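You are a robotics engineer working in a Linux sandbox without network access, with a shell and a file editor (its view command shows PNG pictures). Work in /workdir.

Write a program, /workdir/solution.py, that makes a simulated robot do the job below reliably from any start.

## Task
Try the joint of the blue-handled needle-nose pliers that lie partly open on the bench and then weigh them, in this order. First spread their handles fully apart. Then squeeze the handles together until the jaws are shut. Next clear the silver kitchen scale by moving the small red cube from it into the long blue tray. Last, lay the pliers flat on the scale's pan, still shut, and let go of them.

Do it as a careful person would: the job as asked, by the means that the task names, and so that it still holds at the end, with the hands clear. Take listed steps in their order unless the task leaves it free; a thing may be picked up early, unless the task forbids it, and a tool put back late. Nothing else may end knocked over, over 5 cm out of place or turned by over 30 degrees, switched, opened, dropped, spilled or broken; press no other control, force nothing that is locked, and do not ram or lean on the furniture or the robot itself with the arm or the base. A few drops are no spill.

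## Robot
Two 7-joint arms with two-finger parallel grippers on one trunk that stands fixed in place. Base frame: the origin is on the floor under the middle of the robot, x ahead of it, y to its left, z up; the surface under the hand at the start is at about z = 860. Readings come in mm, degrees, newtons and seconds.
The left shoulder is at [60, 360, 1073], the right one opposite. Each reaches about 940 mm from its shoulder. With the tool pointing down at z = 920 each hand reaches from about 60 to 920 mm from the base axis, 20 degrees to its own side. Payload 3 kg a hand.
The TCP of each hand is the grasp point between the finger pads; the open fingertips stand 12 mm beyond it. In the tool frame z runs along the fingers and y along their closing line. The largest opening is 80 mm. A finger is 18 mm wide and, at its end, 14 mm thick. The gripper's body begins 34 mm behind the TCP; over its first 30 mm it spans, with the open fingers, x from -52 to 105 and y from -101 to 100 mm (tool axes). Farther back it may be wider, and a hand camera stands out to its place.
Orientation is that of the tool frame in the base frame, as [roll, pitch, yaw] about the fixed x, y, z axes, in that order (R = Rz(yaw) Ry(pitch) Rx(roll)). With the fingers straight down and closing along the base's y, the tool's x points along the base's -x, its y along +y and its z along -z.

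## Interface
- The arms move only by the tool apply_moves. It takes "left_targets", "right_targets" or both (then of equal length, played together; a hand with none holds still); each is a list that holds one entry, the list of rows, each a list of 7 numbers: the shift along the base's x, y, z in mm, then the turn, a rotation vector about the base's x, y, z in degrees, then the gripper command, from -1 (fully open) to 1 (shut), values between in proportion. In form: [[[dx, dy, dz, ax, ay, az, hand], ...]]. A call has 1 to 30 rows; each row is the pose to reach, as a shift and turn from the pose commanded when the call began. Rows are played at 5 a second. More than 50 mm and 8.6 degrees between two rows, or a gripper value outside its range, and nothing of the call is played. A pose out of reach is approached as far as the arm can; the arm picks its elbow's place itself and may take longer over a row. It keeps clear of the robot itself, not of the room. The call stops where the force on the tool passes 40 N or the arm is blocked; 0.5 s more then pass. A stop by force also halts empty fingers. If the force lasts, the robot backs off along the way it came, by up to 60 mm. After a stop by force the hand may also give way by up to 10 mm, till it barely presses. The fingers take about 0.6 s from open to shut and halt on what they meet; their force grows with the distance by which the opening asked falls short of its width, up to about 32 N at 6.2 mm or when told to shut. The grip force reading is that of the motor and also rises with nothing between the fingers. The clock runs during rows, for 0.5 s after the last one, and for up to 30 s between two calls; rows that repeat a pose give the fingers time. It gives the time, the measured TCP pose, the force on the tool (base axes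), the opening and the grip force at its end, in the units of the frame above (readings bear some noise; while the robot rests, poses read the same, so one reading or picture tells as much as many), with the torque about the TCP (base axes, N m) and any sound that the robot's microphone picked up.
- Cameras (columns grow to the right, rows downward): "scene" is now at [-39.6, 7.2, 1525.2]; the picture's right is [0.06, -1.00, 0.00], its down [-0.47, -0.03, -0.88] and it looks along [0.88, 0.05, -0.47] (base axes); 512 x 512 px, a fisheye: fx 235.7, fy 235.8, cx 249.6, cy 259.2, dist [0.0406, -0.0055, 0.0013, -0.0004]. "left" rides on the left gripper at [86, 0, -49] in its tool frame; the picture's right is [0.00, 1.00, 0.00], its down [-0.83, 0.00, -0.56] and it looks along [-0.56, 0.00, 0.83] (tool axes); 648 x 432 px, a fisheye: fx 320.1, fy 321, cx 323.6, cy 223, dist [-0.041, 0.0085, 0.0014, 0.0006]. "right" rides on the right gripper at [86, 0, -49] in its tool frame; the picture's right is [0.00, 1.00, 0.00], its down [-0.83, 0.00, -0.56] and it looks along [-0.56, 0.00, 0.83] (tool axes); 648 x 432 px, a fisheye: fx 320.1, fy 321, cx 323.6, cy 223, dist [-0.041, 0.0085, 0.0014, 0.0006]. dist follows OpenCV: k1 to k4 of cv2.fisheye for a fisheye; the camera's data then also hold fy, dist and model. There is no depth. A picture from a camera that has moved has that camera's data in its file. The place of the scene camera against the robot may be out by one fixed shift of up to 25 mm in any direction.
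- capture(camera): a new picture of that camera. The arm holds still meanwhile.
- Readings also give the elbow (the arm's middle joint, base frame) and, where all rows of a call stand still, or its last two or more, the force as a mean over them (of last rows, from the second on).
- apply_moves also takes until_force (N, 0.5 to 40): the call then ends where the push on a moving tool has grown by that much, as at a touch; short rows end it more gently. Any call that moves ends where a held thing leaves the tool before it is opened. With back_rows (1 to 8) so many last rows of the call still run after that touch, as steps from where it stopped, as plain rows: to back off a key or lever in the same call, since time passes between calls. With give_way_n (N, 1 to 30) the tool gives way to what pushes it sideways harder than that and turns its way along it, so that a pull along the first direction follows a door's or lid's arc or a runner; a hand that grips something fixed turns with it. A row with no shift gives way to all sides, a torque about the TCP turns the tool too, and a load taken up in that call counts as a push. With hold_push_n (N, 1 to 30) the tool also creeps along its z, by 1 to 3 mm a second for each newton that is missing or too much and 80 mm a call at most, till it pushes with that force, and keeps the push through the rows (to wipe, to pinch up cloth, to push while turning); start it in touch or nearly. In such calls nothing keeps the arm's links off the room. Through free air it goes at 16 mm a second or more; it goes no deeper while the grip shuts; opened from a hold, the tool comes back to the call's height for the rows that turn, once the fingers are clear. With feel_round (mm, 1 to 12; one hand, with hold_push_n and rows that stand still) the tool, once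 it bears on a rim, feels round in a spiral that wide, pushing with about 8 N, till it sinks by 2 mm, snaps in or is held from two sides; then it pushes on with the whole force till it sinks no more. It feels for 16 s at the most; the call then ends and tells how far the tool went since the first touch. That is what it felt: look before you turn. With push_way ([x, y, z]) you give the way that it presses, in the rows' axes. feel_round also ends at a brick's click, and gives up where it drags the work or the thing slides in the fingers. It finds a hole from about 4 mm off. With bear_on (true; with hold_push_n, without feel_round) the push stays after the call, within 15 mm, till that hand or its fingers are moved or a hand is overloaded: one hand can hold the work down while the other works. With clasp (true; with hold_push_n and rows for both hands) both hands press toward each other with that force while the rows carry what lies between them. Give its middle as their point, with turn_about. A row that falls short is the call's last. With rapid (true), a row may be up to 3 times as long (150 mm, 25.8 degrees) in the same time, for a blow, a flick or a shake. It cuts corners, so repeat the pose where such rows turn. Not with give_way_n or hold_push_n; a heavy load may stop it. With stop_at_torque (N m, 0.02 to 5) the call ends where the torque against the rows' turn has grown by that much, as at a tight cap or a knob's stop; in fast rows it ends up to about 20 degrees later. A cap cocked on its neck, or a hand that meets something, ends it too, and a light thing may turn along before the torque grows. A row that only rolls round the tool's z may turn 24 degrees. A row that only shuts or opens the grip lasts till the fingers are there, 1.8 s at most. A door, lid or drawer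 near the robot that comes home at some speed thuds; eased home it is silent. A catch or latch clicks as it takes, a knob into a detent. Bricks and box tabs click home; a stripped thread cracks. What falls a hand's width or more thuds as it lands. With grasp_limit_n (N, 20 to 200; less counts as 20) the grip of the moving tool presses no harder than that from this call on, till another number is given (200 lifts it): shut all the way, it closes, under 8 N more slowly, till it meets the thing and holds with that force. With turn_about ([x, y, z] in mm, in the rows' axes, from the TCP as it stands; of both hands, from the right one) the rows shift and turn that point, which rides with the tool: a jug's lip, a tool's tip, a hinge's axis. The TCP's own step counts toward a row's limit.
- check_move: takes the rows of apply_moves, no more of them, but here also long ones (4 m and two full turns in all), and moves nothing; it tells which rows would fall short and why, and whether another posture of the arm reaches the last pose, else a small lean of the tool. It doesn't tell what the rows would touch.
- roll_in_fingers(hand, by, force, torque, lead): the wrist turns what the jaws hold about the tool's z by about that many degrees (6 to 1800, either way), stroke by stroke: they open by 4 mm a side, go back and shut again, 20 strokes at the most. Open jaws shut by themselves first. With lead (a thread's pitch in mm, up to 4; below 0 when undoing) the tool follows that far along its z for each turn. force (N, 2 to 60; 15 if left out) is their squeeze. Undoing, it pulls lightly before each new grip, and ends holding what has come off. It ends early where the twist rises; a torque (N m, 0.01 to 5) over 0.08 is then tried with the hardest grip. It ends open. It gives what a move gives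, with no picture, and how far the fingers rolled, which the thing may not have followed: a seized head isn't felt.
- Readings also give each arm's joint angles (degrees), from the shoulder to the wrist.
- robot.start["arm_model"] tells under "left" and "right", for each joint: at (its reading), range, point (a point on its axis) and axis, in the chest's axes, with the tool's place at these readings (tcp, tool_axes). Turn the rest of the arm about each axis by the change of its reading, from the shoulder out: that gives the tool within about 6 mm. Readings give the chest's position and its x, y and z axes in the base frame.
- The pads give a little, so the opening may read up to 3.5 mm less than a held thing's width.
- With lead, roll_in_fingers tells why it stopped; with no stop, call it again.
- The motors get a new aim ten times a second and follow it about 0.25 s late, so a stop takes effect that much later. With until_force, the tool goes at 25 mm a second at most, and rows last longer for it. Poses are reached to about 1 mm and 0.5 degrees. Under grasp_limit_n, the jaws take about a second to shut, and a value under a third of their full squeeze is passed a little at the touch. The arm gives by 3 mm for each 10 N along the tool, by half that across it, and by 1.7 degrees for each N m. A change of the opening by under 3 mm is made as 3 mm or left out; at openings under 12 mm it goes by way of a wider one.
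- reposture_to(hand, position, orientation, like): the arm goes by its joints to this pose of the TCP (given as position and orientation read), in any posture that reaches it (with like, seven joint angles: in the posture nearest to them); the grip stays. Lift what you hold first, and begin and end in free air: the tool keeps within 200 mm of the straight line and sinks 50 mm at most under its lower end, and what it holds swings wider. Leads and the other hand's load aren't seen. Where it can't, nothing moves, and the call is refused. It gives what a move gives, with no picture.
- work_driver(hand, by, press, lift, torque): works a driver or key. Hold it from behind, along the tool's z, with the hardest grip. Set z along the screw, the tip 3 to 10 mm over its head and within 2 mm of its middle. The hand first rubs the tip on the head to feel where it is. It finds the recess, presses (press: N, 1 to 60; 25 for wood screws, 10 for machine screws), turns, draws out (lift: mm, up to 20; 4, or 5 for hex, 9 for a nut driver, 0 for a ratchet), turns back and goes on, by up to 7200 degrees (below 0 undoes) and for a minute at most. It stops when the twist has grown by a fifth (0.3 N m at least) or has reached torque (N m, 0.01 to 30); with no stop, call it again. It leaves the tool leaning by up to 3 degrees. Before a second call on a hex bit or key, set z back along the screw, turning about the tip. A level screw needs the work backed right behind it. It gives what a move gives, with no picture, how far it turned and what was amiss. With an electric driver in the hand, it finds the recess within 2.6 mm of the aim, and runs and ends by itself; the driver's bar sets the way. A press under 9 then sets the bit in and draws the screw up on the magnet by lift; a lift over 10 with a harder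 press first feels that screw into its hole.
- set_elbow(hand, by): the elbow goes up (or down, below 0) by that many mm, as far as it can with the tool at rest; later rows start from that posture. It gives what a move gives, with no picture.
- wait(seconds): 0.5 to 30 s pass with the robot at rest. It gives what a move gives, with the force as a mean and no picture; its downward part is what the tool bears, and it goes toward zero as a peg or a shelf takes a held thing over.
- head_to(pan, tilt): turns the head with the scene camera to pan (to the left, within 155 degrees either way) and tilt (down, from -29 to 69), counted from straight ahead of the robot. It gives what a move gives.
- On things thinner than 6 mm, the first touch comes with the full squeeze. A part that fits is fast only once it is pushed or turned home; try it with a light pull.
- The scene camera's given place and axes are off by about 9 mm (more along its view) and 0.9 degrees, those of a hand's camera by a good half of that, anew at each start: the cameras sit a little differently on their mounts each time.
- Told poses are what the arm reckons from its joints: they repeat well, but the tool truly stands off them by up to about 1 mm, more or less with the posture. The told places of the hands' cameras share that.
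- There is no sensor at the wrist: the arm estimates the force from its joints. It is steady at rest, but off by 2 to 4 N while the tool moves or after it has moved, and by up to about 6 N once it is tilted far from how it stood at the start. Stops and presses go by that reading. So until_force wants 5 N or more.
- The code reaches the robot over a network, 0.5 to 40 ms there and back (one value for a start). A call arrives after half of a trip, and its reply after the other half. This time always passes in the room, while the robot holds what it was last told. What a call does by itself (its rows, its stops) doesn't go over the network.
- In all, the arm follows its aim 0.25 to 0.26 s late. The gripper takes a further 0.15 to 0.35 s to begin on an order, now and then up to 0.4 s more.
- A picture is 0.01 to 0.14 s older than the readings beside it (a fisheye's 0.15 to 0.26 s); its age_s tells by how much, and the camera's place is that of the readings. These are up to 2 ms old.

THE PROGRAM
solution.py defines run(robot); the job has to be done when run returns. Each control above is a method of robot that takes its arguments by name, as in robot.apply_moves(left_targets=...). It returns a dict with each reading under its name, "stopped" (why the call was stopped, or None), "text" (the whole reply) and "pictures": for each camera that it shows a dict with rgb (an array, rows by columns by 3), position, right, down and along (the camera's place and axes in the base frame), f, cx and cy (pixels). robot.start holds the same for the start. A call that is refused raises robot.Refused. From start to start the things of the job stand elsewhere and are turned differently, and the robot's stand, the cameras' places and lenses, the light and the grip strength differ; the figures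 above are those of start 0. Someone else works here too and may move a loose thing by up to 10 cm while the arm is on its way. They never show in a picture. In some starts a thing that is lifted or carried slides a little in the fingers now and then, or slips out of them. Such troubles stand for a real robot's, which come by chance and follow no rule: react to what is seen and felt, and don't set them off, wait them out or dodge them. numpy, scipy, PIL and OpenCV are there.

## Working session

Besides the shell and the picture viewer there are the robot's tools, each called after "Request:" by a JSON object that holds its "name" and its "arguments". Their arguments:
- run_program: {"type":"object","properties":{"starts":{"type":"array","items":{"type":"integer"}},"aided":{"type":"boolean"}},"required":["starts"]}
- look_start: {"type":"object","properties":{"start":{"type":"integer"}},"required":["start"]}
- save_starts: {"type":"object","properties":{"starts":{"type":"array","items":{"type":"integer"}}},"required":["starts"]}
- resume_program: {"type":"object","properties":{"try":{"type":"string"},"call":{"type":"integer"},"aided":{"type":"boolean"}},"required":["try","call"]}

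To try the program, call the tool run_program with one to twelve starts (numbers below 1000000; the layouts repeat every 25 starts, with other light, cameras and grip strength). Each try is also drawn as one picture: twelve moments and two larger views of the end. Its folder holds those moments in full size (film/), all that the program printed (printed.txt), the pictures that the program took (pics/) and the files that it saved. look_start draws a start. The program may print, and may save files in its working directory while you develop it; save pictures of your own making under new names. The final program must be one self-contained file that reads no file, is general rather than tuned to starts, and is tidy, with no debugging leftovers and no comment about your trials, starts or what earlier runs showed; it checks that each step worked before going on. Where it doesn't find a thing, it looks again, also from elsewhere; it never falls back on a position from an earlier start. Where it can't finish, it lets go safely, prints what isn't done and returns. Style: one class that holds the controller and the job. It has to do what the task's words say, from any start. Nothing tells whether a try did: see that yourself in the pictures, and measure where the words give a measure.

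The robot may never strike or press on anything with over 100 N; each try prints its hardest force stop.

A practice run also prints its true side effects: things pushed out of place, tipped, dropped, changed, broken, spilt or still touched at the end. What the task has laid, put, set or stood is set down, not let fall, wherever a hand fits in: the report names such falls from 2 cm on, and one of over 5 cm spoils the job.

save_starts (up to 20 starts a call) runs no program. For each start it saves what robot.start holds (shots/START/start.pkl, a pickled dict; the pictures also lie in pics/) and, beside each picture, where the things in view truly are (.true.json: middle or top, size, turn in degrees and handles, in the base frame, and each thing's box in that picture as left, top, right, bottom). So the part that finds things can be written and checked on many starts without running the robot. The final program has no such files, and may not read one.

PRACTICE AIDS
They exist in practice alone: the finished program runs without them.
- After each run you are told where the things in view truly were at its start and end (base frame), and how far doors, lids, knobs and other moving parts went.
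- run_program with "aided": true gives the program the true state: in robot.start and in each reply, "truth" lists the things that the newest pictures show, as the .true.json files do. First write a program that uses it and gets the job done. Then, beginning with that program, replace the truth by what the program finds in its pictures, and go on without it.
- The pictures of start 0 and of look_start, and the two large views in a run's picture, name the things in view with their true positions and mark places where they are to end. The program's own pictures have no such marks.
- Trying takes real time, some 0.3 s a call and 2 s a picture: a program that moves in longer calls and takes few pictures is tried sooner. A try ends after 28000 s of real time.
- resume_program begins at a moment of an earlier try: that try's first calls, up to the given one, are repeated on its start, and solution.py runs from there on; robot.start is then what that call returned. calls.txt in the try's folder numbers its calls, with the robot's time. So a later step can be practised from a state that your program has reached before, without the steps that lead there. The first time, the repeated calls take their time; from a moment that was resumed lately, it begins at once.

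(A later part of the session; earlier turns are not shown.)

```bash
cd /workdir && wc -l main.py && sed -n 1,420p main.py
```

```text
1275 main.py
"""Try the joint of the needle-nose pliers, clear the kitchen scale and weigh the pliers.

Lengths are in mm and angles in degrees, in the base frame.

A hand pose is [x, y, z, yaw, tilt, roll]. With tilt and roll zero the fingers point down and
the hand camera looks toward yaw; tilt leans the fingers that way, about their closing line.

A thing's pose is [x, y, z, yaw], z being the level that it rests on. The pliers' x and y are
those of the rivet and their yaw points along the handles; three more entries give the angle of
their joint and their pitch and roll.
"""
from itertools import islice, product
from types import SimpleNamespace

import cv2
import numpy as np
from scipy.optimize import least_squares
from scipy.spatial.transform import Rotation

# The bench and the things on it
BENCH = 860.0
SIZE = {"scale": (220.0, 170.0, 18.0), "tray": (340.0, 110.0, 25.0), "cube": (30.0, 30.0, 30.0)}
CORNER_RADIUS = {"scale": 15.0, "tray": 0.0, "cube": 0.0}
KINDS = ("scale", "tray", "pliers", "cube")
TRAY_WALL, TRAY_FLOOR = 5.0, 3.0
PAN_SIZE = (140.0, 146.0)
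PAN, DISPLAY, BUTTON = (-18.0, 0.0), (82.0, 0.0), (86.0, 55.0)      # places on the scale
CUBE_LETTER = ((-5.2, 7.0), (5.2, 7.0), (-5.2, -7.0), (5.2, -7.0))   # the Z on the cube's top
WOOD_CHROMA = (0.20, -0.33)                     # log(red / green), log(blue / green)

# The pliers; a station is a distance from the rivet along their middle line
HANDLE_STATIONS = np.linspace(16.5, 105.0, 60)
HANDLE_BOW = np.polyval([2.380e-5, -8.767e-3, 0.9515, -9.563], HANDLE_STATIONS + 1.0)
HANDLE_RADIUS = 5.2
JAW_LENGTH, HEAD_WIDTH = 47.0, 14.5
FULLY_OPEN, NEARLY_SHUT = 30.0, 5.0
JOINT_TOLERANCE = 2.5
HEAD_STATION, MIDDLE_STATION, VIEW_STATION = 4.0, 38.0, 55.0
FIRM_STATION, HOLD_STATION, SPREAD_STATION = 60.0, 82.0, 87.0

# The robot
SIDE = {"left": 1.0, "right": -1.0}
SHOULDER = {hand: np.array([60.0, 360.0 * side, 1073.0]) for hand, side in SIDE.items()}
ARM_LENGTH, WRIST_BACK, WRIST_ASIDE = 705.0, 207.0, 88.0
WRIST_MIDDLE, WRIST_RANGE = -45.0, 140.0        # the last joint, counted from the arm's direction
POINTING_DOWN = np.diag([-1.0, 1.0, -1.0])
CAMERA_PLACE, CAMERA_AXIS = np.array([86.0, 0.0, -49.0]), np.array([-0.56, 0.0, 0.83])
LENS_ANGLE, SIGHT_RANGE = 62.0, 1050.0
MAX_OPENING, FINGER_WIDTH, FINGER_THICKNESS, FINGERTIP = 80.0, 18.0, 14.0, 12.0

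# The way of working
ATTEMPTS, RIGHTING_ATTEMPTS = 24, 10
TIP_GAP = 1.5                                   # fingertips over the level that a thing rests on
HOVER, APPROACH, VIEW_HEIGHT = 30.0, 60.0, 100.0
CARRY_CLEARANCE, DEEPEST_SAG, RELEASE_PLAY = 15.0, 22.0, 14.0
LEAST_ROOM, GOOD_ROOM = 4.0, 16.0
LEAST_SEEN = {"scale": 0.3, "tray": 0.3, "pliers": 0.6, "cube": 0.6}      # share that gives a pose
FREE_PACE, CARRY_PACE, TOUCH_PACE = (35.0, 7.0), (12.0, 3.5), (3.0, 2.0)    # mm, degrees a row
CARRY_STAGE = (42.0, 20.0)
ROLLING_TILTS = (25.0, -45.0)
LOOKOUTS = ((640, 0, 1200, 0), (700, 160, 1180, -25), (640, -120, 1150, -35),
            (540, 60, 1250, 0), (640, 300, 1150, 10), (680, 40, 1080, -90))
MAP_CELL = 3.5
MAP = np.stack(np.meshgrid(np.arange(400.0, 1100.0, MAP_CELL),
                           np.arange(-700.0, 700.0, MAP_CELL), indexing="ij"), -1)


def wrap(angle):
    return (angle + 180.0) % 360.0 - 180.0


def turned(points, yaw):
    """Points of the plane, turned about the origin."""
    cos, sin = np.cos(np.radians(yaw)), np.sin(np.radians(yaw))
    return np.asarray(points, float) @ np.array([[cos, sin], [-sin, cos]])


def placed(points, pose):
    """Points of a thing's own plane in the base frame."""
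    return pose[:2] + turned(points, pose[3])


def at_height(points, z):
    return np.concatenate([points, np.full(points.shape[:-1] + (1,), float(z))], -1)


def raised(pose, by):
    return pose + np.array([0.0, 0.0, by, 0.0, 0.0, 0.0])


def lattice(*axes):
    return np.array(list(product(*axes)), float)


def on_map(values, points):
    cells = np.clip(np.rint((points[..., :2] - MAP[0, 0]) / MAP_CELL).astype(int), 0, np.array(values.shape) - 1)
    return values[cells[..., 0], cells[..., 1]]


def rotation(pose):
    lean = Rotation.from_euler("xyz", [pose[5], -pose[4], pose[3]], degrees=True)
    return lean.as_matrix() @ POINTING_DOWN


def handle_line(joint, side=1.0):
    """The middle line of one handle in the pliers' own plane."""
    return turned(np.column_stack([HANDLE_STATIONS, side * HANDLE_BOW]), side * joint / 2)


def handle_span(joint, station):
    """Inner and outer width of the handles, as fingers at that station meet them."""
    line = handle_line(joint)
    edges = station + np.array([-0.5, 0.5]) * FINGER_WIDTH
    middle = np.interp(edges, *line.T)
    slope = np.interp(edges, line[:, 0], np.gradient(line[:, 1], line[:, 0]))
    half = HANDLE_RADIUS * np.hypot(1.0, slope)
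    return 2 * np.min(middle - half), 2 * np.max(middle + half)


def on_pliers(points, pose):
    """Points of the pliers' own plane, which is their underside, in the room."""
    lean = Rotation.from_euler("xyz", [pose[6], -pose[5], pose[3]], degrees=True)
    return pose[:3] + at_height(np.asarray(points, float), 0.0) @ lean.as_matrix().T


def coloured_part(kind, pose):
    """Points that cover the part of a thing by whose colour it is found."""
    if kind == "pliers":
        handles = np.vstack([handle_line(pose[4], 1.0), handle_line(pose[4], -1.0)])
        return on_pliers(handles, pose) + [0.0, 0.0, HANDLE_RADIUS]
    return footprint(kind, pose) + [0.0, 0.0, SIZE[kind][2]]


def footprint(kind, pose):
    """Points that cover the underside of a thing."""
    if kind == "pliers":
        jaws = lattice(np.linspace(-JAW_LENGTH, 10.0, 6), (-HEAD_WIDTH / 2, HEAD_WIDTH / 2))
        handles = [handle_line(pose[4], side)[2::3] + [2.0, side * HANDLE_RADIUS] for side in (1, -1)]
        return on_pliers(np.vstack([jaws] + handles), pose)
    points = lattice(*(np.arange(3.0 - side / 2, side / 2 - 2.0, 6.0) for side in SIZE[kind][:2]))
    return at_height(placed(points, pose), pose[2])


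def box_on(pose, middle, half, top):
    """A box is (pose of its middle, half its length and width, height of its top)."""
    return np.r_[placed(middle, pose), pose[2:4]], np.array(half, float), top


def bounding_box(kind, pose):
    return box_on(pose, (0.0, 0.0), np.array(SIZE[kind][:2]) / 2, pose[2] + SIZE[kind][2])


def solid_parts(kind, pose):
    """The boxes of which a thing consists."""
    if kind == "pliers":
        top = footprint(kind, pose)[:, 2].max() + 2.0 * HANDLE_RADIUS + 1.0
        return [box_on(pose, (-15.0, 0.0), (33.0, 8.0 + 0.2 * pose[4]), top),
                box_on(pose, (62.0, 0.0), (47.0, 28.0 + 0.85 * pose[4]), top)]
    _, half, top = whole = bounding_box(kind, pose)
    if kind == "tray":
        return [box_on(pose, way * (half - TRAY_WALL / 2), np.where(way, TRAY_WALL / 2, half), top)
                for way in np.array([[1, 0], [-1, 0], [0, 1], [0, -1]])]
    return [whole, box_on(pose, BUTTON, (14.0, 14.0), top + 5.0)] if kind == "scale" else [whole]


def plane_distance(points, box):
    """How far points lie beside a box, seen from above; negative within it."""
    pose, half, _ = box
    excess = np.abs(turned(points[..., :2] - pose[:2], -pose[3])) - half
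    return np.linalg.norm(np.maximum(excess, 0.0), axis=-1) + np.minimum(excess.max(-1), 0.0)


def clearance(points, boxes):
    """The least distance of points from those boxes that reach up to the lowest of them."""
    return min((np.hypot(np.maximum(plane_distance(points, box), 0.0), np.maximum(points[:, 2] - box[2], 0.0)).min()
                for box in boxes if box[2] > points[:, 2].min() - 1.0), default=np.inf)


def fingertip_points(opening):
    across = np.outer([1.0, -1.0], opening / 2 + np.array([0.0, 0.5, 1.0]) * FINGER_THICKNESS)
    return lattice((-FINGER_WIDTH / 2, 0.0, FINGER_WIDTH / 2), across.ravel(), (FINGERTIP,))


BODY_POINTS = np.vstack([lattice((-22.0, 0.0, 22.0), np.linspace(-102.0, 102.0, 15), (-34.0,)),
                         lattice((93.0,), (-22.0, 0.0, 22.0), (-47.0,)),
                         lattice((74.0, 112.0), (-22.0, 0.0, 22.0), (-62.0,))])


def hand_points(pose, opening):
    """Points on the underside of the fingers, the hand's body and its camera."""
    backs = [(x, side * (opening / 2 + out), z)
             for x, side, (out, z) in product((-10.0, 10.0), (1, -1), ((15.0, -2.0), (21.0, -13.0)))]
    return pose[:3] + np.vstack([fingertip_points(opening), backs, BODY_POINTS]) @ rotation(pose).T


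def at_level(pose, level, opening):
    """The hand pose, raised or lowered till the fingers' lowest corner is at a level."""
    return np.r_[pose[:2], level - (fingertip_points(opening) @ rotation(pose)[2]).min(), pose[3:]]


def finger_pose(point, level, yaw, tilt, roll, opening):
    """The hand pose with the pads over a point and the fingers' lowest corner at a level."""
    pose = np.array([0.0, 0.0, 0.0, yaw, tilt, roll])
    pose[:2] = point[:2] - 6.0 * rotation(pose)[:2, 2]
    return at_level(pose, level, opening)


def carried(pose, before, after):
    """A pose that is shifted and turned along with another one."""
    turn = after[3] - before[3]
    return np.r_[after[:2] + turned(pose[:2] - before[:2], turn),
                 pose[2] + after[2] - before[2], pose[3] + turn, pose[4:]]


def alike(pose, other, distance, angle=180.0):
    return np.linalg.norm(pose[:2] - other[:2]) < distance and abs(wrap(pose[3] - other[3])) <= angle


def bearing(hand, point):
    x, y = point[:2] - SHOULDER[hand][:2]
    return np.degrees(np.arctan2(y, x))


def unwound(hand, pose):
    """The pose with its yaw counted within the turning range of the wrist."""
    middle = bearing(hand, pose) + SIDE[hand] * WRIST_MIDDLE
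    return np.r_[pose[:3], middle + wrap(pose[3] - middle), pose[4:]]


def spare_reach(hand, pose):
    """How far the arm is from being stretched."""
    axis = rotation(pose)[:, 2]
    arm = pose[:3] - WRIST_BACK * axis - SHOULDER[hand]
    along = arm @ axis
    return ARM_LENGTH - np.hypot(along, np.linalg.norm(arm - along * axis) - WRIST_ASIDE)


def wrist_allows(hand, pose):
    return abs(wrap(pose[3] - bearing(hand, pose) - SIDE[hand] * WRIST_MIDDLE)) <= WRIST_RANGE


def within_reach(hand, pose):
    """The pose, drawn toward the shoulder as far as it is out of reach."""
    pose = np.array(pose, float)
    for _ in range(2):
        pose[:2] += turned([min(spare_reach(hand, pose), 0.0), 0.0], bearing(hand, pose))
    return pose


def leaning_out(hand, point, yaw, tilt):
    """The tilt with the sign that points the fingers away from the shoulder."""
    return tilt if abs(wrap(yaw - bearing(hand, point))) < 90.0 else -tilt


def lens_rays(picture):
    """Unit rays of all pixels in the camera's frame."""
    height, width = picture["rgb"].shape[:2]
    pixels = np.stack(np.meshgrid(np.arange(width), np.arange(height)), -1).astype(float)
    matrix = np.array([[picture["f"], 0, picture["cx"]], [0, picture["fy"], picture["cy"]], [0, 0, 1]])
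    flat = cv2.fisheye.undistortPoints(pixels.reshape(-1, 1, 2), matrix, np.asarray(picture["dist"], float))
    rays = at_height(flat.reshape(height, width, 2), 1.0)
    return rays / np.linalg.norm(rays, axis=-1, keepdims=True)


def lens_pixels(picture, points):
    """Pixels of points given in the camera's frame."""
    radius = np.hypot(points[..., 0], points[..., 1]) + 1e-9
    angle = np.arctan2(radius, points[..., 2])
    spread = angle * np.polyval([*picture["dist"][::-1], 1.0], angle ** 2) / radius
    return (picture["cx"] + picture["f"] * spread * points[..., 0],
            picture["cy"] + picture["fy"] * spread * points[..., 1])


def hidden_by_hand(tool_rays, opening):
    """Which rays from the hand camera may end on the fingers or the hand's body."""
    run = CAMERA_PLACE[0] / np.maximum(-tool_rays[..., 0], 1e-6)
    across, depth = np.abs(run * tool_rays[..., 1]), CAMERA_PLACE[2] + run * tool_rays[..., 2]
    outer = opening / 2 + 27.0 + np.clip(8.0 - depth, 0.0, 22.0)
    return (depth < -18.0) | ((depth < 27.0) & (across > 0.45 * opening - 7.0) & (across < outer))


def colour_evidence(rgb, usable, pixels_per_mm):
    """For each kind and pixel: 1 where it has that colour, -1 where not, 0 where it can't tell."""
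    image = cv2.GaussianBlur(rgb.astype(np.float32), (0, 0), 0.8) + 1.0
    red, green, blue = np.moveaxis(image, -1, 0)
    wood = usable & (red > 1.03 * green) & (blue < 0.9 * green) & (green > 40) & (red < 250)
    daylight = 130.0
    if wood.sum() > 2000:
        red = red * np.exp(WOOD_CHROMA[0]) / np.median(red[wood] / green[wood])
        blue = blue * np.exp(WOOD_CHROMA[1]) / np.median(blue[wood] / green[wood])
        daylight = np.median(green[wood])
    warm, cool = np.log((red + 5) / (green + 5)), np.log((blue + 5) / (green + 5))
    reddish = (warm > 0.32) & (cool > -0.45) & (warm + 0.8 * cool > 0.2)
    redness = np.where(reddish, red - green, 0.0)
    grey = (np.abs(warm) < 0.25) & (cool > -0.19) & (cool + 0.6 * warm <= 0.14)
    nearby, sliver = (np.ones((2 * int(radius * pixels_per_mm) + 1,) * 2) for radius in (12.0, 6.0))
    silver = grey & (green > np.maximum(0.5 * daylight, 0.5 * cv2.dilate(green * grey, nearby)))
    colour = {"pliers": (cool + 0.6 * warm > 0.14) & (cool > 0.1) & (warm < 0.3),
              "cube": redness > np.maximum(0.2 * daylight, 0.5 * cv2.dilate(redness, nearby)),
              "tray": (warm < -0.25) & (cool > -0.12) & (cool + 0.6 * warm < 0.0),
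              "scale": cv2.morphologyEx(silver.astype(np.uint8), cv2.MORPH_OPEN, sliver) > 0,
              "wood": (np.abs(warm - 0.17) < 0.25) & (cool < -0.17) & (cool > -0.6) & (green > 0.45 * daylight)}
    black = np.max([red, green, blue], axis=0) < 12
    on_top = cv2.dilate((colour["pliers"] | reddish).astype(np.uint8), np.ones((5, 5))) > 0
    unclear = {"pliers": black, "cube": black, "wood": black,
               "tray": on_top & ~colour["tray"], "scale": on_top | (grey & ~colour["scale"])}
    return {kind: np.where(usable & ~unclear[kind], 2 * mask - 1, 0).astype(np.int8)
            for kind, mask in colour.items()}


def colour_edges(evidence):
    """Rows and columns of the outline of a colour, where both of its sides are seen."""
    mask = cv2.medianBlur((evidence > 0).astype(np.uint8), 3)
    outlines, _ = cv2.findContours(mask, cv2.RETR_EXTERNAL, cv2.CHAIN_APPROX_NONE)
    pixels = np.vstack([np.zeros((0, 2), int)] + [line[:, 0] for line in outlines if len(line) > 20])
    unclear = cv2.dilate((evidence == 0).astype(np.uint8), np.ones((5, 5)), borderValue=1)
    pixels = pixels[unclear[pixels[:, 1], pixels[:, 0]] == 0]
    return pixels[:, 1], pixels[:, 0]


def letter_likeness(shade):
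    """How well a face, given in half millimetres, shows the cube's letter, upright or on its side."""
    def strokes(image):
        return cv2.GaussianBlur(image, (0, 0), 1.2) - cv2.GaussianBlur(image, (0, 0), 5.0)

    line = np.rint(20.0 + 2.0 * np.array(CUBE_LETTER)).astype(np.int32)
    letter = strokes(cv2.polylines(np.ones((41, 41), np.float32), [line], False, 0.0, 3))
    face = strokes(shade.astype(np.float32))
    return max(cv2.matchTemplate(face, np.rot90(letter, turns), cv2.TM_CCOEFF_NORMED).max() for turns in (0, 1))


def silhouette_distance(kind, pose, eye, rays):
    """How far rays from the eye pass outside a thing's coloured part; negative through it.

    The sides of a box may be too dark to show their colour, so rays that meet them count as zero.
    """
    if kind == "pliers":
        line = coloured_part(kind, pose) - eye
        squares = (line ** 2).sum(1) - (rays @ line.T) ** 2
        return np.sqrt(np.maximum(squares.min(1), 0.0)) - HANDLE_RADIUS
    _, half, height = bounding_box(kind, pose)
    drop = eye[2] - height
    hits = eye[:2] + rays[:, :2] * drop / np.maximum(-rays[:, 2:], 0.05)
    top = placed(lattice((-1, 1), (-1, 1)) * half, pose)
    corners = np.vstack([top, eye[:2] + (top - eye[:2]) * drop / (eye[2] - pose[2])])
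    hull = corners[cv2.convexHull(corners.astype(np.float32), returnPoints=False).ravel()]
    normals = turned(np.roll(hull, -1, axis=0) - hull, -90.0)
    normals /= np.linalg.norm(normals, axis=1, keepdims=True)
    outside = (hits @ normals.T - (hull * normals).sum(1)).max(1)
    rounding = CORNER_RADIUS[kind]
    inside = plane_distance(hits, (pose, half - rounding, height)) - rounding
    return np.maximum(outside, 0.0) + np.minimum(inside, 0.0)


def softened(errors, scale):
    """Errors whose squares grow only linearly beyond a scale, weighted to count as forty in all."""
    return errors * np.sqrt(80.0 / len(errors) / (1.0 + np.hypot(1.0, errors / scale)))


class PliersJob:
    """Finds the things with the hand cameras, moves the arms and does the job."""

    def __init__(self, robot):
        self.robot = robot
        self.readings = dict(robot.start)
        self.hand = None
        self.grip = {hand: self.readings[hand + "_opening"] for hand in SIDE}
        self.rays = {hand: lens_rays(robot.start["pictures"][hand]) for hand in SIDE}
        self.mount = {hand: np.zeros(6) for hand in SIDE}
        self.calibrated = set()
        self.things = {}
        self.other_reds = []
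        self.overview = None
        self.bench = BENCH
        self.holding = False
        self.failed_grasps = []
        self.rightings = 0

    # ------------------------------------------------------------------ the job

    def run(self):
        steps = [("spread the handles fully apart", self.spread_handles),
                 ("squeeze the handles shut", self.squeeze_handles),
                 ("move the cube into the tray", self.clear_scale),
                 ("lay the shut pliers on the pan", self.weigh_pliers),
                 ("leave the cube in the tray and the pliers on the pan", self.check_result)]
        try:
            self.use("left")
            while steps:
                name, attempt = steps[0]
                if not any(attempt() for _ in range(ATTEMPTS)):
                    raise RuntimeError("no attempt worked")
                print("Done:", name)
                steps.pop(0)
        except (RuntimeError, self.robot.Refused) as error:
            print(f"Stopping ({error}). Not done: " + "; ".join(name for name, _ in steps))
            self.let_go()

    def spread_handles(self):
        """Put the shut fingers between the handles and open them until the joint stops."""
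        plan = self.prepare_pliers(self.spread_plans)
        if plan is None or not self.hover(plan, "pliers"):
            return False
        if not self.land(plan.grasp):
            return self.back_off(plan)
        at_stop = handle_span(FULLY_OPEN, SPREAD_STATION - 4.0)[0] - 2 * FINGER_THICKNESS
        for opening in np.arange(at_stop, MAX_OPENING, 6.0):
            self.set_opening(opening)
            if at_stop - 4.0 < self.opening() < opening - 2.0:
                break
        self.set_opening(24.0)
        self.rise()
        self.look_at("pliers")
        return self.things["pliers"][4] > FULLY_OPEN - JOINT_TOLERANCE

    def squeeze_handles(self):
        """Squeeze the handles shut where they run side by side.

        Spread handles fit between the fingers only near the rivet. A firm grip would slide off
        their slope, so there they are just pushed most of the way together.
```

```bash
cd /workdir && sed -n 420,850p main.py
```

```text
        their slope, so there they are just pushed most of the way together.
        """
        for _ in range(2):
            plan = self.prepare_pliers(self.squeeze_plans)
            if plan is None or not self.take(plan, "pliers"):
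                return False
            self.release(plan.width + 16.0)
            self.look_at("pliers")
            if plan.firm:
                return self.things["pliers"][4] < JOINT_TOLERANCE
        return False

    def clear_scale(self):
        """Move the cube into the tray; if it has tumbled on the way, stand it up again first."""
        if not self.cube_upright():
            self.rightings += 1
            if self.rightings <= RIGHTING_ATTEMPTS:
                self.stand_cube_up()
                return False
            print("Not done: stand the tumbled cube upright")
        if self.cube_in_tray():
            return True
        if not self.move_cube(self.tray_plans, onto="tray"):
            self.survey()
        return False

    def stand_cube_up(self):
        """Roll the cube by a quarter turn on the pan, or else first bring it there."""
        if not self.move_cube(self.rolling_plans):
            self.move_cube(self.pan_plans)

    def move_cube(self, planner, onto=None):
        """Try the best plan of a planner; false if there is none."""
        plan = self.approach("cube", planner)
        if plan is not None:
            self.transfer(plan, "cube", onto)
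        return plan is not None

    def weigh_pliers(self):
        if self.things["pliers"][4] > NEARLY_SHUT and not self.squeeze_handles():
            return False
        if not self.pliers_on_pan():
            plan = self.prepare_pliers(self.weighing_plans)
            if plan is None:
                return False
            self.transfer(plan, "pliers", onto="scale")
            self.look_at("pliers")
        return self.pliers_on_pan()

    def check_result(self):
        """Look at everything from above with the hands clear, and mend what is amiss."""
        self.survey()
        if self.cube_in_tray() and self.pliers_on_pan(JOINT_TOLERANCE + 2.0):
            return True
        if self.clear_scale():
            self.look_at("pliers")
            self.weigh_pliers()
        return False

    def cube_in_tray(self):
        return plane_distance(self.things["cube"], self.box("tray")) < -(TRAY_WALL + 12.0)

    def pliers_on_pan(self, joint_limit=JOINT_TOLERANCE):
        pliers, pan = self.things["pliers"], self.pan()
        return (np.linalg.norm(placed([MIDDLE_STATION, 0.0], pliers) - pan[0][:2]) < 20.0
                and plane_distance(footprint("pliers", pliers), pan).max() < 12.0
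                and np.abs(pliers[5:]).max() < 5.0 and pliers[4] < joint_limit)

    def prepare_pliers(self, planner):
        """Get a plan for the left hand; where the pliers lie badly for it, move them first."""
        if not self.things:
            self.survey()
        self.calibrate()
        plan = self.approach("pliers", planner)
        if plan is None:
            self.move_pliers_aside()
            plan = self.approach("pliers", planner)
        return plan

    def move_pliers_aside(self):
        """Take the pliers by one handle, which leaves the joint be, to where there is room."""
        for hand in SIDE:
            if not self.relocation_plans(hand):
                continue
            self.use(hand)
            self.calibrate()
            plan = self.approach("pliers", self.relocation_plans)
            if plan is not None:
                self.transfer(plan, "pliers")
                break
        self.use("left")
        self.look_at("pliers")

    # ----------------------------------------------------------------- planning

    def box(self, kind):
        return bounding_box(kind, self.things[kind])

    def pan(self):
        return box_on(self.things["scale"], PAN, np.array(PAN_SIZE) / 2, self.box("scale")[2])

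    def obstacles(self, besides):
        return [box for kind in KINDS if kind != besides for box in solid_parts(kind, self.things[kind])]

    def level_under(self, points):
        levels = np.full(points.shape[:-1], self.bench)
        for kind, height in (("tray", TRAY_FLOOR), ("scale", SIZE["scale"][2])):
            if kind in self.things:
                levels = np.where(plane_distance(points, self.box(kind)) < 0.0, self.bench + height, levels)
        return levels

    def gripping_level(self, point):
        """How low the fingertips go for a point of the pliers' underside."""
        return max(self.level_under(point), point[2] - 5.0) + TIP_GAP

    def room(self, hand, pose, opening, boxes):
        """The least margin that a hand pose leaves, to the things and to the arm's reach."""
        reach = min(spare_reach(hand, pose), spare_reach(hand, raised(pose, APPROACH)) + LEAST_ROOM)
        if reach < 0.0 or not wrist_allows(hand, pose):
            return -1.0
        points = hand_points(pose, opening)
        return min(reach, clearance(points, boxes), points[-len(BODY_POINTS):, 2].min() - self.bench - 12.0)

    def plan(self, cost, room, grasp, opening, width=None, firm=True, goal=None, release=None):
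        """A way of taking a thing; lean, turning and tight margins make it dearer."""
        turn = unwound(self.hand, grasp)[3] - self.pose()[3]
        cost += abs(grasp[4]) + 2.0 * abs(grasp[5]) + 0.06 * abs(turn) + 2.0 * max(GOOD_ROOM - room, 0.0)
        return SimpleNamespace(cost=cost, grasp=grasp, opening=opening, width=width, firm=firm,
                               goal=goal, release=release)

    def deliveries(self, hand, kind, plans, goals):
        """The ways of taking a thing, joined with each (cost, goal) at which it can then be let go."""
        boxes = self.obstacles(kind)
        for plan in sorted(plans, key=lambda plan: plan.cost):
            if self.has_failed(plan):
                continue
            opening = plan.width + RELEASE_PLAY
            for cost, goal in goals:
                release = at_level(carried(plan.grasp, self.things[kind], goal), goal[2] + TIP_GAP, opening)
                room = self.room(hand, release, opening, boxes)
                if room >= LEAST_ROOM:
                    swing = unwound(hand, release)[3] - unwound(hand, plan.grasp)[3]
                    total = plan.cost + cost + 0.1 * abs(swing) + 2.0 * max(GOOD_ROOM - room, 0.0)
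                    yield SimpleNamespace(**{**vars(plan), "cost": total, "goal": goal, "release": release})

    def has_failed(self, plan):
        return any(alike(plan.grasp, grasp, 8.0, 12.0) for grasp in self.failed_grasps)

    def grasps_across(self, hand, pliers, station, opening, least, turns=(0.0, 180.0)):
        """Hand poses, with their room, that close across the pliers' middle line."""
        point = on_pliers([station, 0.0], pliers)
        level, boxes = self.gripping_level(point), self.obstacles("pliers")
        for turn, tilt in product(turns, (0, 8, 16)):
            yaw = pliers[3] + turn
            grasp = finger_pose(point, level, yaw, leaning_out(hand, point, yaw, tilt), 0.0, opening)
            room = self.room(hand, grasp, opening, boxes)
            if room >= least:
                yield grasp, room

    def squeeze_station(self, joint):
        stations = np.arange(HOLD_STATION, 26.0, -2.0)
        return next((s for s in stations if handle_span(joint, s)[1] < MAX_OPENING - 10.0), stations[-1])

    def has_room_to_work(self, pliers, least):
        """Whether the left hand can spread, squeeze and take the pliers where they lie."""
        spread = np.r_[placed([4.0, 0.0], pliers), pliers[2:4], FULLY_OPEN, 0.0, 0.0]
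        swept = np.vstack([footprint("pliers", pliers), footprint("pliers", spread)])
        if min(plane_distance(swept, self.box(kind)).min() for kind in SIZE) < least:
            return False
        needs = ((SPREAD_STATION, 56.0), (self.squeeze_station(FULLY_OPEN) + 4.0, MAX_OPENING),
                 (HOLD_STATION, MAX_OPENING))
        return all(next(self.grasps_across("left", pliers, station, opening, least), None)
                   for station, opening in needs)

    def spread_plans(self, hand):
        pliers = self.things["pliers"]
        if self.has_room_to_work(pliers, LEAST_ROOM):
            for grasp, room in self.grasps_across(hand, pliers, SPREAD_STATION, 56.0, LEAST_ROOM):
                yield self.plan(0.0, room, grasp, 0.0)

    def squeeze_plans(self, hand):
        pliers = self.things["pliers"]
        station = self.squeeze_station(pliers[4])
        firm = station >= FIRM_STATION
        width = handle_span(0.0 if firm else NEARLY_SHUT, station)[1]
        for grasp, room in self.grasps_across(hand, pliers, station, MAX_OPENING, 2.0):
            yield self.plan(0.0, room, grasp, MAX_OPENING, width, firm)

    def weighing_plans(self, hand):
        """The pliers stay level when held by the flats of their head or the straight of their handles.

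        The head is taken with the handles under the camera. The pan has room along its diagonals.
        """
        pliers, scale = self.things["pliers"], self.things["scale"]
        handles = handle_span(0.0, HOLD_STATION)[1]
        grips = ((0.0, HEAD_STATION, HEAD_WIDTH, HEAD_WIDTH + 22.0, (180.0,)),
                 (40.0, HOLD_STATION, handles, handles + 20.0, (0.0, 180.0)))
        plans = [self.plan(cost, room, grasp, opening, width) for cost, station, width, opening, turns in grips
                 for grasp, room in self.grasps_across(hand, pliers, station, opening, 2.0, turns)]
        goals = [(0.0, np.r_[placed(PAN, scale) - turned([MIDDLE_STATION, 0.0], yaw), self.box("scale")[2], yaw, 0, 0, 0])
                 for yaw in scale[3] + np.arange(45.0, 360.0, 90.0)]
        return self.deliveries(hand, "pliers", plans, goals)

    def cube_may_rest(self, points):
        """Whether there is flat ground for the cube under points."""
        scale, *others = (plane_distance(points, box) for box in self.obstacles("cube"))
        return (np.min(others, axis=0) > 24.0) & ((scale < -8.0) | (scale > 24.0))

    def smoothest_way(self, start, end):
        """The cost and the sideways bend of the cube's best way between two places.

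        It should lead over flat ground, away from the bench's edge, where a fall would do no harm.
        """
        free, shoulder = self.free_bench(), SHOULDER[self.hand][:2]
        bends = lattice(range(-150, 151, 25), range(-150, 151, 25))
        corners = (start + end) / 2 + bends
        reach = max(np.linalg.norm(place - shoulder) for place in (start, end))
        barred = (on_map(free, corners) < 70.0) | (np.linalg.norm(corners - shoulder, axis=1) > reach)
        costs = np.where(barred & bends.any(1), np.inf, 0.0)
        for place in (start, end):
            legs = np.linspace(place, corners, 50)
            uneven = ~self.cube_may_rest(legs) | (on_map(free, legs) < 70.0)
            costs += np.linalg.norm(corners - place, axis=1) * (0.05 + 0.4 * uneven.mean(0))
        return costs.min(), bends[costs.argmin()]

    def cube_deliveries(self, hand, goals):
        """Where something lies close by, the cube is taken higher up, askew or with less play."""
        cube, width, boxes, plans = self.things["cube"], SIZE["cube"][0], self.obstacles("cube"), []
        for face, askew, tilt, play, gap in product(range(0, 360, 90), (0, 22, -22), range(-40, 41, 10),
                                                    (28.0, 12.0), (6.0, 14.0, 20.0)):
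            opening = width * np.abs(turned([1.0, 0.0], askew)).sum() + play
            grasp = finger_pose(cube, cube[2] + gap, cube[3] + face + askew, tilt, 0.0, opening)
            room = self.room(hand, grasp, opening, boxes)
            if room >= 2.0:
                plans.append(self.plan(2.0 * abs(askew) + 3.0 * gap - play, room, grasp, opening, width))
        return islice(self.deliveries(hand, "cube", plans, goals), 300)

    def tray_plans(self, hand):
        cube, tray, goals = self.things["cube"], self.things["tray"], []
        for along in range(-120, 121, 30):
            place = placed([along, 0.0], tray)
            cost = 0.002 * along ** 2 + self.smoothest_way(cube[:2], place)[0]
            goals += [(cost, np.r_[place, tray[2] + TRAY_FLOOR, cube[3] + turn]) for turn in range(-150, 181, 30)]
        return self.cube_deliveries(hand, goals)

    def rolling_plans(self, hand, cube=None):
        """Take a cube on the pan and lean the hand over, so that the side toward its yaw comes up."""
        cube = self.things["cube"] if cube is None else cube
        if plane_distance(cube, self.pan()) > -20.0 or not self.cube_may_rest(cube):
            return
        width, boxes = SIZE["cube"][0], self.obstacles("cube")
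        opening = width + 28.0
        for yaw, tilts in ((cube[3] + 180.0, ROLLING_TILTS), (cube[3], ROLLING_TILTS[::-1])):
            grasp, release = (finger_pose(cube, cube[2] + 6.0, yaw, tilt, 0.0, opening) for tilt in tilts)
            room = min(self.room(hand, pose, opening, boxes) for pose in (grasp, release))
            if room >= LEAST_ROOM:
                yield self.plan(0.0, room, grasp, opening, width, goal=cube, release=release)

    def pan_plans(self, hand):
        """Set the cube on the pan, turned so that it can be rolled there."""
        middle, _, top = self.pan()
        poses = [np.r_[placed([x, y], middle), top, yaw]
                 for x, y, yaw in product((0, 35, -35), (0, 35, -35), range(0, 360, 15))]
        goals = [(plan.cost, pose) for pose in poses for plan in self.rolling_plans(hand, pose)
                 if not self.has_failed(plan)]
        return self.cube_deliveries(hand, goals)

    def free_sites(self):
        """Places on the free bench where the pliers can be worked on, the nearest first."""
        pliers = self.things["pliers"]
        free = self.free_bench()
        middle = placed([VIEW_STATION, 0.0], pliers)
        changes = lattice(range(-204, 205, 12), range(-204, 205, 12), range(-90, 91, 15))
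        effort = np.hypot(changes[:, 0], changes[:, 1]) + 1.2 * np.abs(changes[:, 2])
        changes = changes[np.argsort(effort)][np.sort(effort) > 10.0]
        for least in (GOOD_ROOM, 2 * LEAST_ROOM):
            for dx, dy, turn in changes:
                yaw = pliers[3] + turn
                site = np.r_[middle + [dx, dy] - turned([VIEW_STATION, 0.0], yaw), self.bench, yaw, pliers[4], 0, 0]
                ground = footprint("pliers", np.r_[site[:4], FULLY_OPEN, 0.0, 0.0])
                if on_map(free, ground).min() >= least and self.has_room_to_work(site, least):
                    yield site

    def relocation_plans(self, hand):
        pliers, boxes, plans = self.things["pliers"], self.obstacles("pliers"), []
        width = 2.0 * HANDLE_RADIUS
        opening = width + 17.0
        for side, index in product((1.0, -1.0), (32, 42, 50)):
            before, point, after = on_pliers(handle_line(pliers[4], side)[index - 1:index + 2], pliers)
            heading = np.degrees(np.arctan2(after[1] - before[1], after[0] - before[0]))
            for yaw, tilt, roll in product((heading, heading + 180.0), (0, 10, 20, 30), (0, 6, -6)):
                lean = leaning_out(hand, point, yaw, tilt)
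                grasp = finger_pose(point, self.gripping_level(point) - 0.5, yaw, lean, roll, opening)
                room = self.room(hand, grasp, opening, boxes)
                if room >= LEAST_ROOM:
                    plans.append(self.plan(0.2 * index, room, grasp, opening, width))
        for site in self.free_sites() if plans else ():
            found = list(self.deliveries(hand, "pliers", plans, [(0.0, site)]))
            if found:
                return found
        return []

    def best_plan(self, planner):
        """The cheapest plan that hasn't failed before and whose poses the arm agrees to."""
        plans = [plan for plan in planner(self.hand) if not self.has_failed(plan)]
        for plan in sorted(plans, key=lambda plan: plan.cost)[:12]:
            poses = [raised(plan.grasp, APPROACH), plan.grasp]
            if plan.release is not None:
                poses.append(plan.release)
            rows = self.rows(self.path(poses, (250.0, 40.0)))
            reply = self.robot.check_move(**{self.hand + "_targets": [rows]})
            if not any("fall short" in key for key in reply):
                return plan
        return None

    def approach(self, kind, planner):
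        """Look at a thing from where a plan would take it, and return a plan made from that look."""
        for _ in range(3):
            plan = self.best_plan(planner)
            if plan is None:
                return None
            expected = self.things[kind]
            self.look_at(kind, plan.grasp)
            if alike(self.things[kind], expected, 15.0):
                break
        return self.best_plan(planner)

    def carrying_way(self, plan, kind):
        """Hand poses from over the grasp to over the release, just high enough to pass over everything."""
        way = np.linspace(unwound(self.hand, plan.grasp), unwound(self.hand, plan.release), 3)
        if kind == "cube":
            way[1, :2] += self.smoothest_way(self.things[kind][:2], plan.goal[:2])[1]
        held = np.vstack([hand_points(plan.grasp, plan.width), footprint(kind, self.things[kind])])
        lift = 8.0
        for pose in self.path(way, CARRY_PACE):
            points = pose[:2] + turned(held[:, :2] - plan.grasp[:2], pose[3] - plan.grasp[3])
            for box in self.obstacles(kind):
                over = plane_distance(points, box) < 6.0
                if over.any():
                    lift = max(lift, box[2] + CARRY_CLEARANCE - held[over, 2].min())
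        way[:, 2] = plan.grasp[2] + lift
        return way

    # ----------------------------------------------------------------- handling

    def hover(self, plan, kind):
        """Go down to just over a grasp; true if a last look shows the thing where the plan has it."""
        self.travel(raised(plan.grasp, APPROACH), opening=plan.opening)
        if self.lower(raised(plan.grasp, HOVER), 8.0) > 3.0:
            return self.back_off(plan)
        return not self.has_gone(self.capture(), kind) or self.back_off(plan)

    def take(self, plan, kind):
        """Go down round a thing and shut the fingers; true if they meet it as planned."""
        if not self.hover(plan, kind):
            return False
        if self.lower(plan.grasp, 8.0) > 3.0:
            return self.back_off(plan)
        self.set_opening(plan.width, gently=True)
        if plan.firm:
            self.set_opening(0.0)
            self.holding = self.holds(plan)
            if not self.holding:
                self.set_opening(plan.opening)
                return self.back_off(plan)
        return True

    def holds(self, plan):
        return abs(self.opening() - plan.width) < 5.0

    def transfer(self, plan, kind, onto=None):
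        """Take a thing, carry it, set it down and look at everything anew."""
        if not self.take(plan, kind):
            return
        start = self.things[kind]
        self.carry(plan, kind, onto)
        if self.holds(plan):
            self.lower(at_level(self.pose(), self.level_under(self.pose()[:2]) - 1.0, plan.width), 6.0)
            self.things[kind] = carried(start, plan.grasp, self.pose())
        self.release(plan.width + RELEASE_PLAY)
        self.survey()

    def carry(self, plan, kind, onto):
        """Carry the load to over its goal, low and in stages.

        A load that sags is carried higher, but a cube that has slid goes no farther than it must.
        The load is brought back if the way is blocked or the goal has gone.
        """
        start, gripped, extra = self.things[kind], self.opening(), 0.0
        way = self.carrying_way(plan, kind)
        for stage in self.path(way, CARRY_STAGE):
            moved = self.move([raised(stage, extra)], CARRY_PACE)
            self.things[kind] = carried(start, plan.grasp, self.pose())
            if not self.holds(plan):
                return
            if not moved:
                break
            sag = self.sag(kind, gripped)
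            if kind == "cube" and sag > 0.0 and self.cube_may_rest(self.things[kind]):
                return
            if sag > extra + 7.0:
                extra = sag
                self.move([raised(stage, extra)], CARRY_PACE)
        else:
            if onto is None or not self.has_gone(self.capture(), onto):
                return
        self.failed_grasps.append(plan.grasp)
        self.move([raised(way[0], extra)], CARRY_PACE)

    def sag(self, kind, gripped):
        """How much lower the load hangs than when it was taken; the worst where that isn't known.

        The pads yield further to a cube that has slid to their ends. The pliers are looked at.
        """
        if kind == "cube":
            return DEEPEST_SAG if self.opening() < gripped - 0.7 else 0.0
        expected, view = self.things[kind], self.capture()
        pose = self.fit(view, kind, expected, (expected, np.array([4.0, 4.0, 2.0, 4.0, 1.0, 10.0, 3.0])))
        seen, match = self.agreement(view, kind, pose)
        if seen > 0.2 and match < 0.5:
            return DEEPEST_SAG
        return footprint(kind, expected)[:, 2].min() - footprint(kind, pose)[:, 2].min()

    def release(self, opening):
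        self.set_opening(min(opening, MAX_OPENING), gently=True)
        self.holding = False
        self.rise()

    def lower(self, pose, force):
        """Go down to a pose or until something is in the way; return the height that is left."""
        left = self.pose()[2] - pose[2]
```

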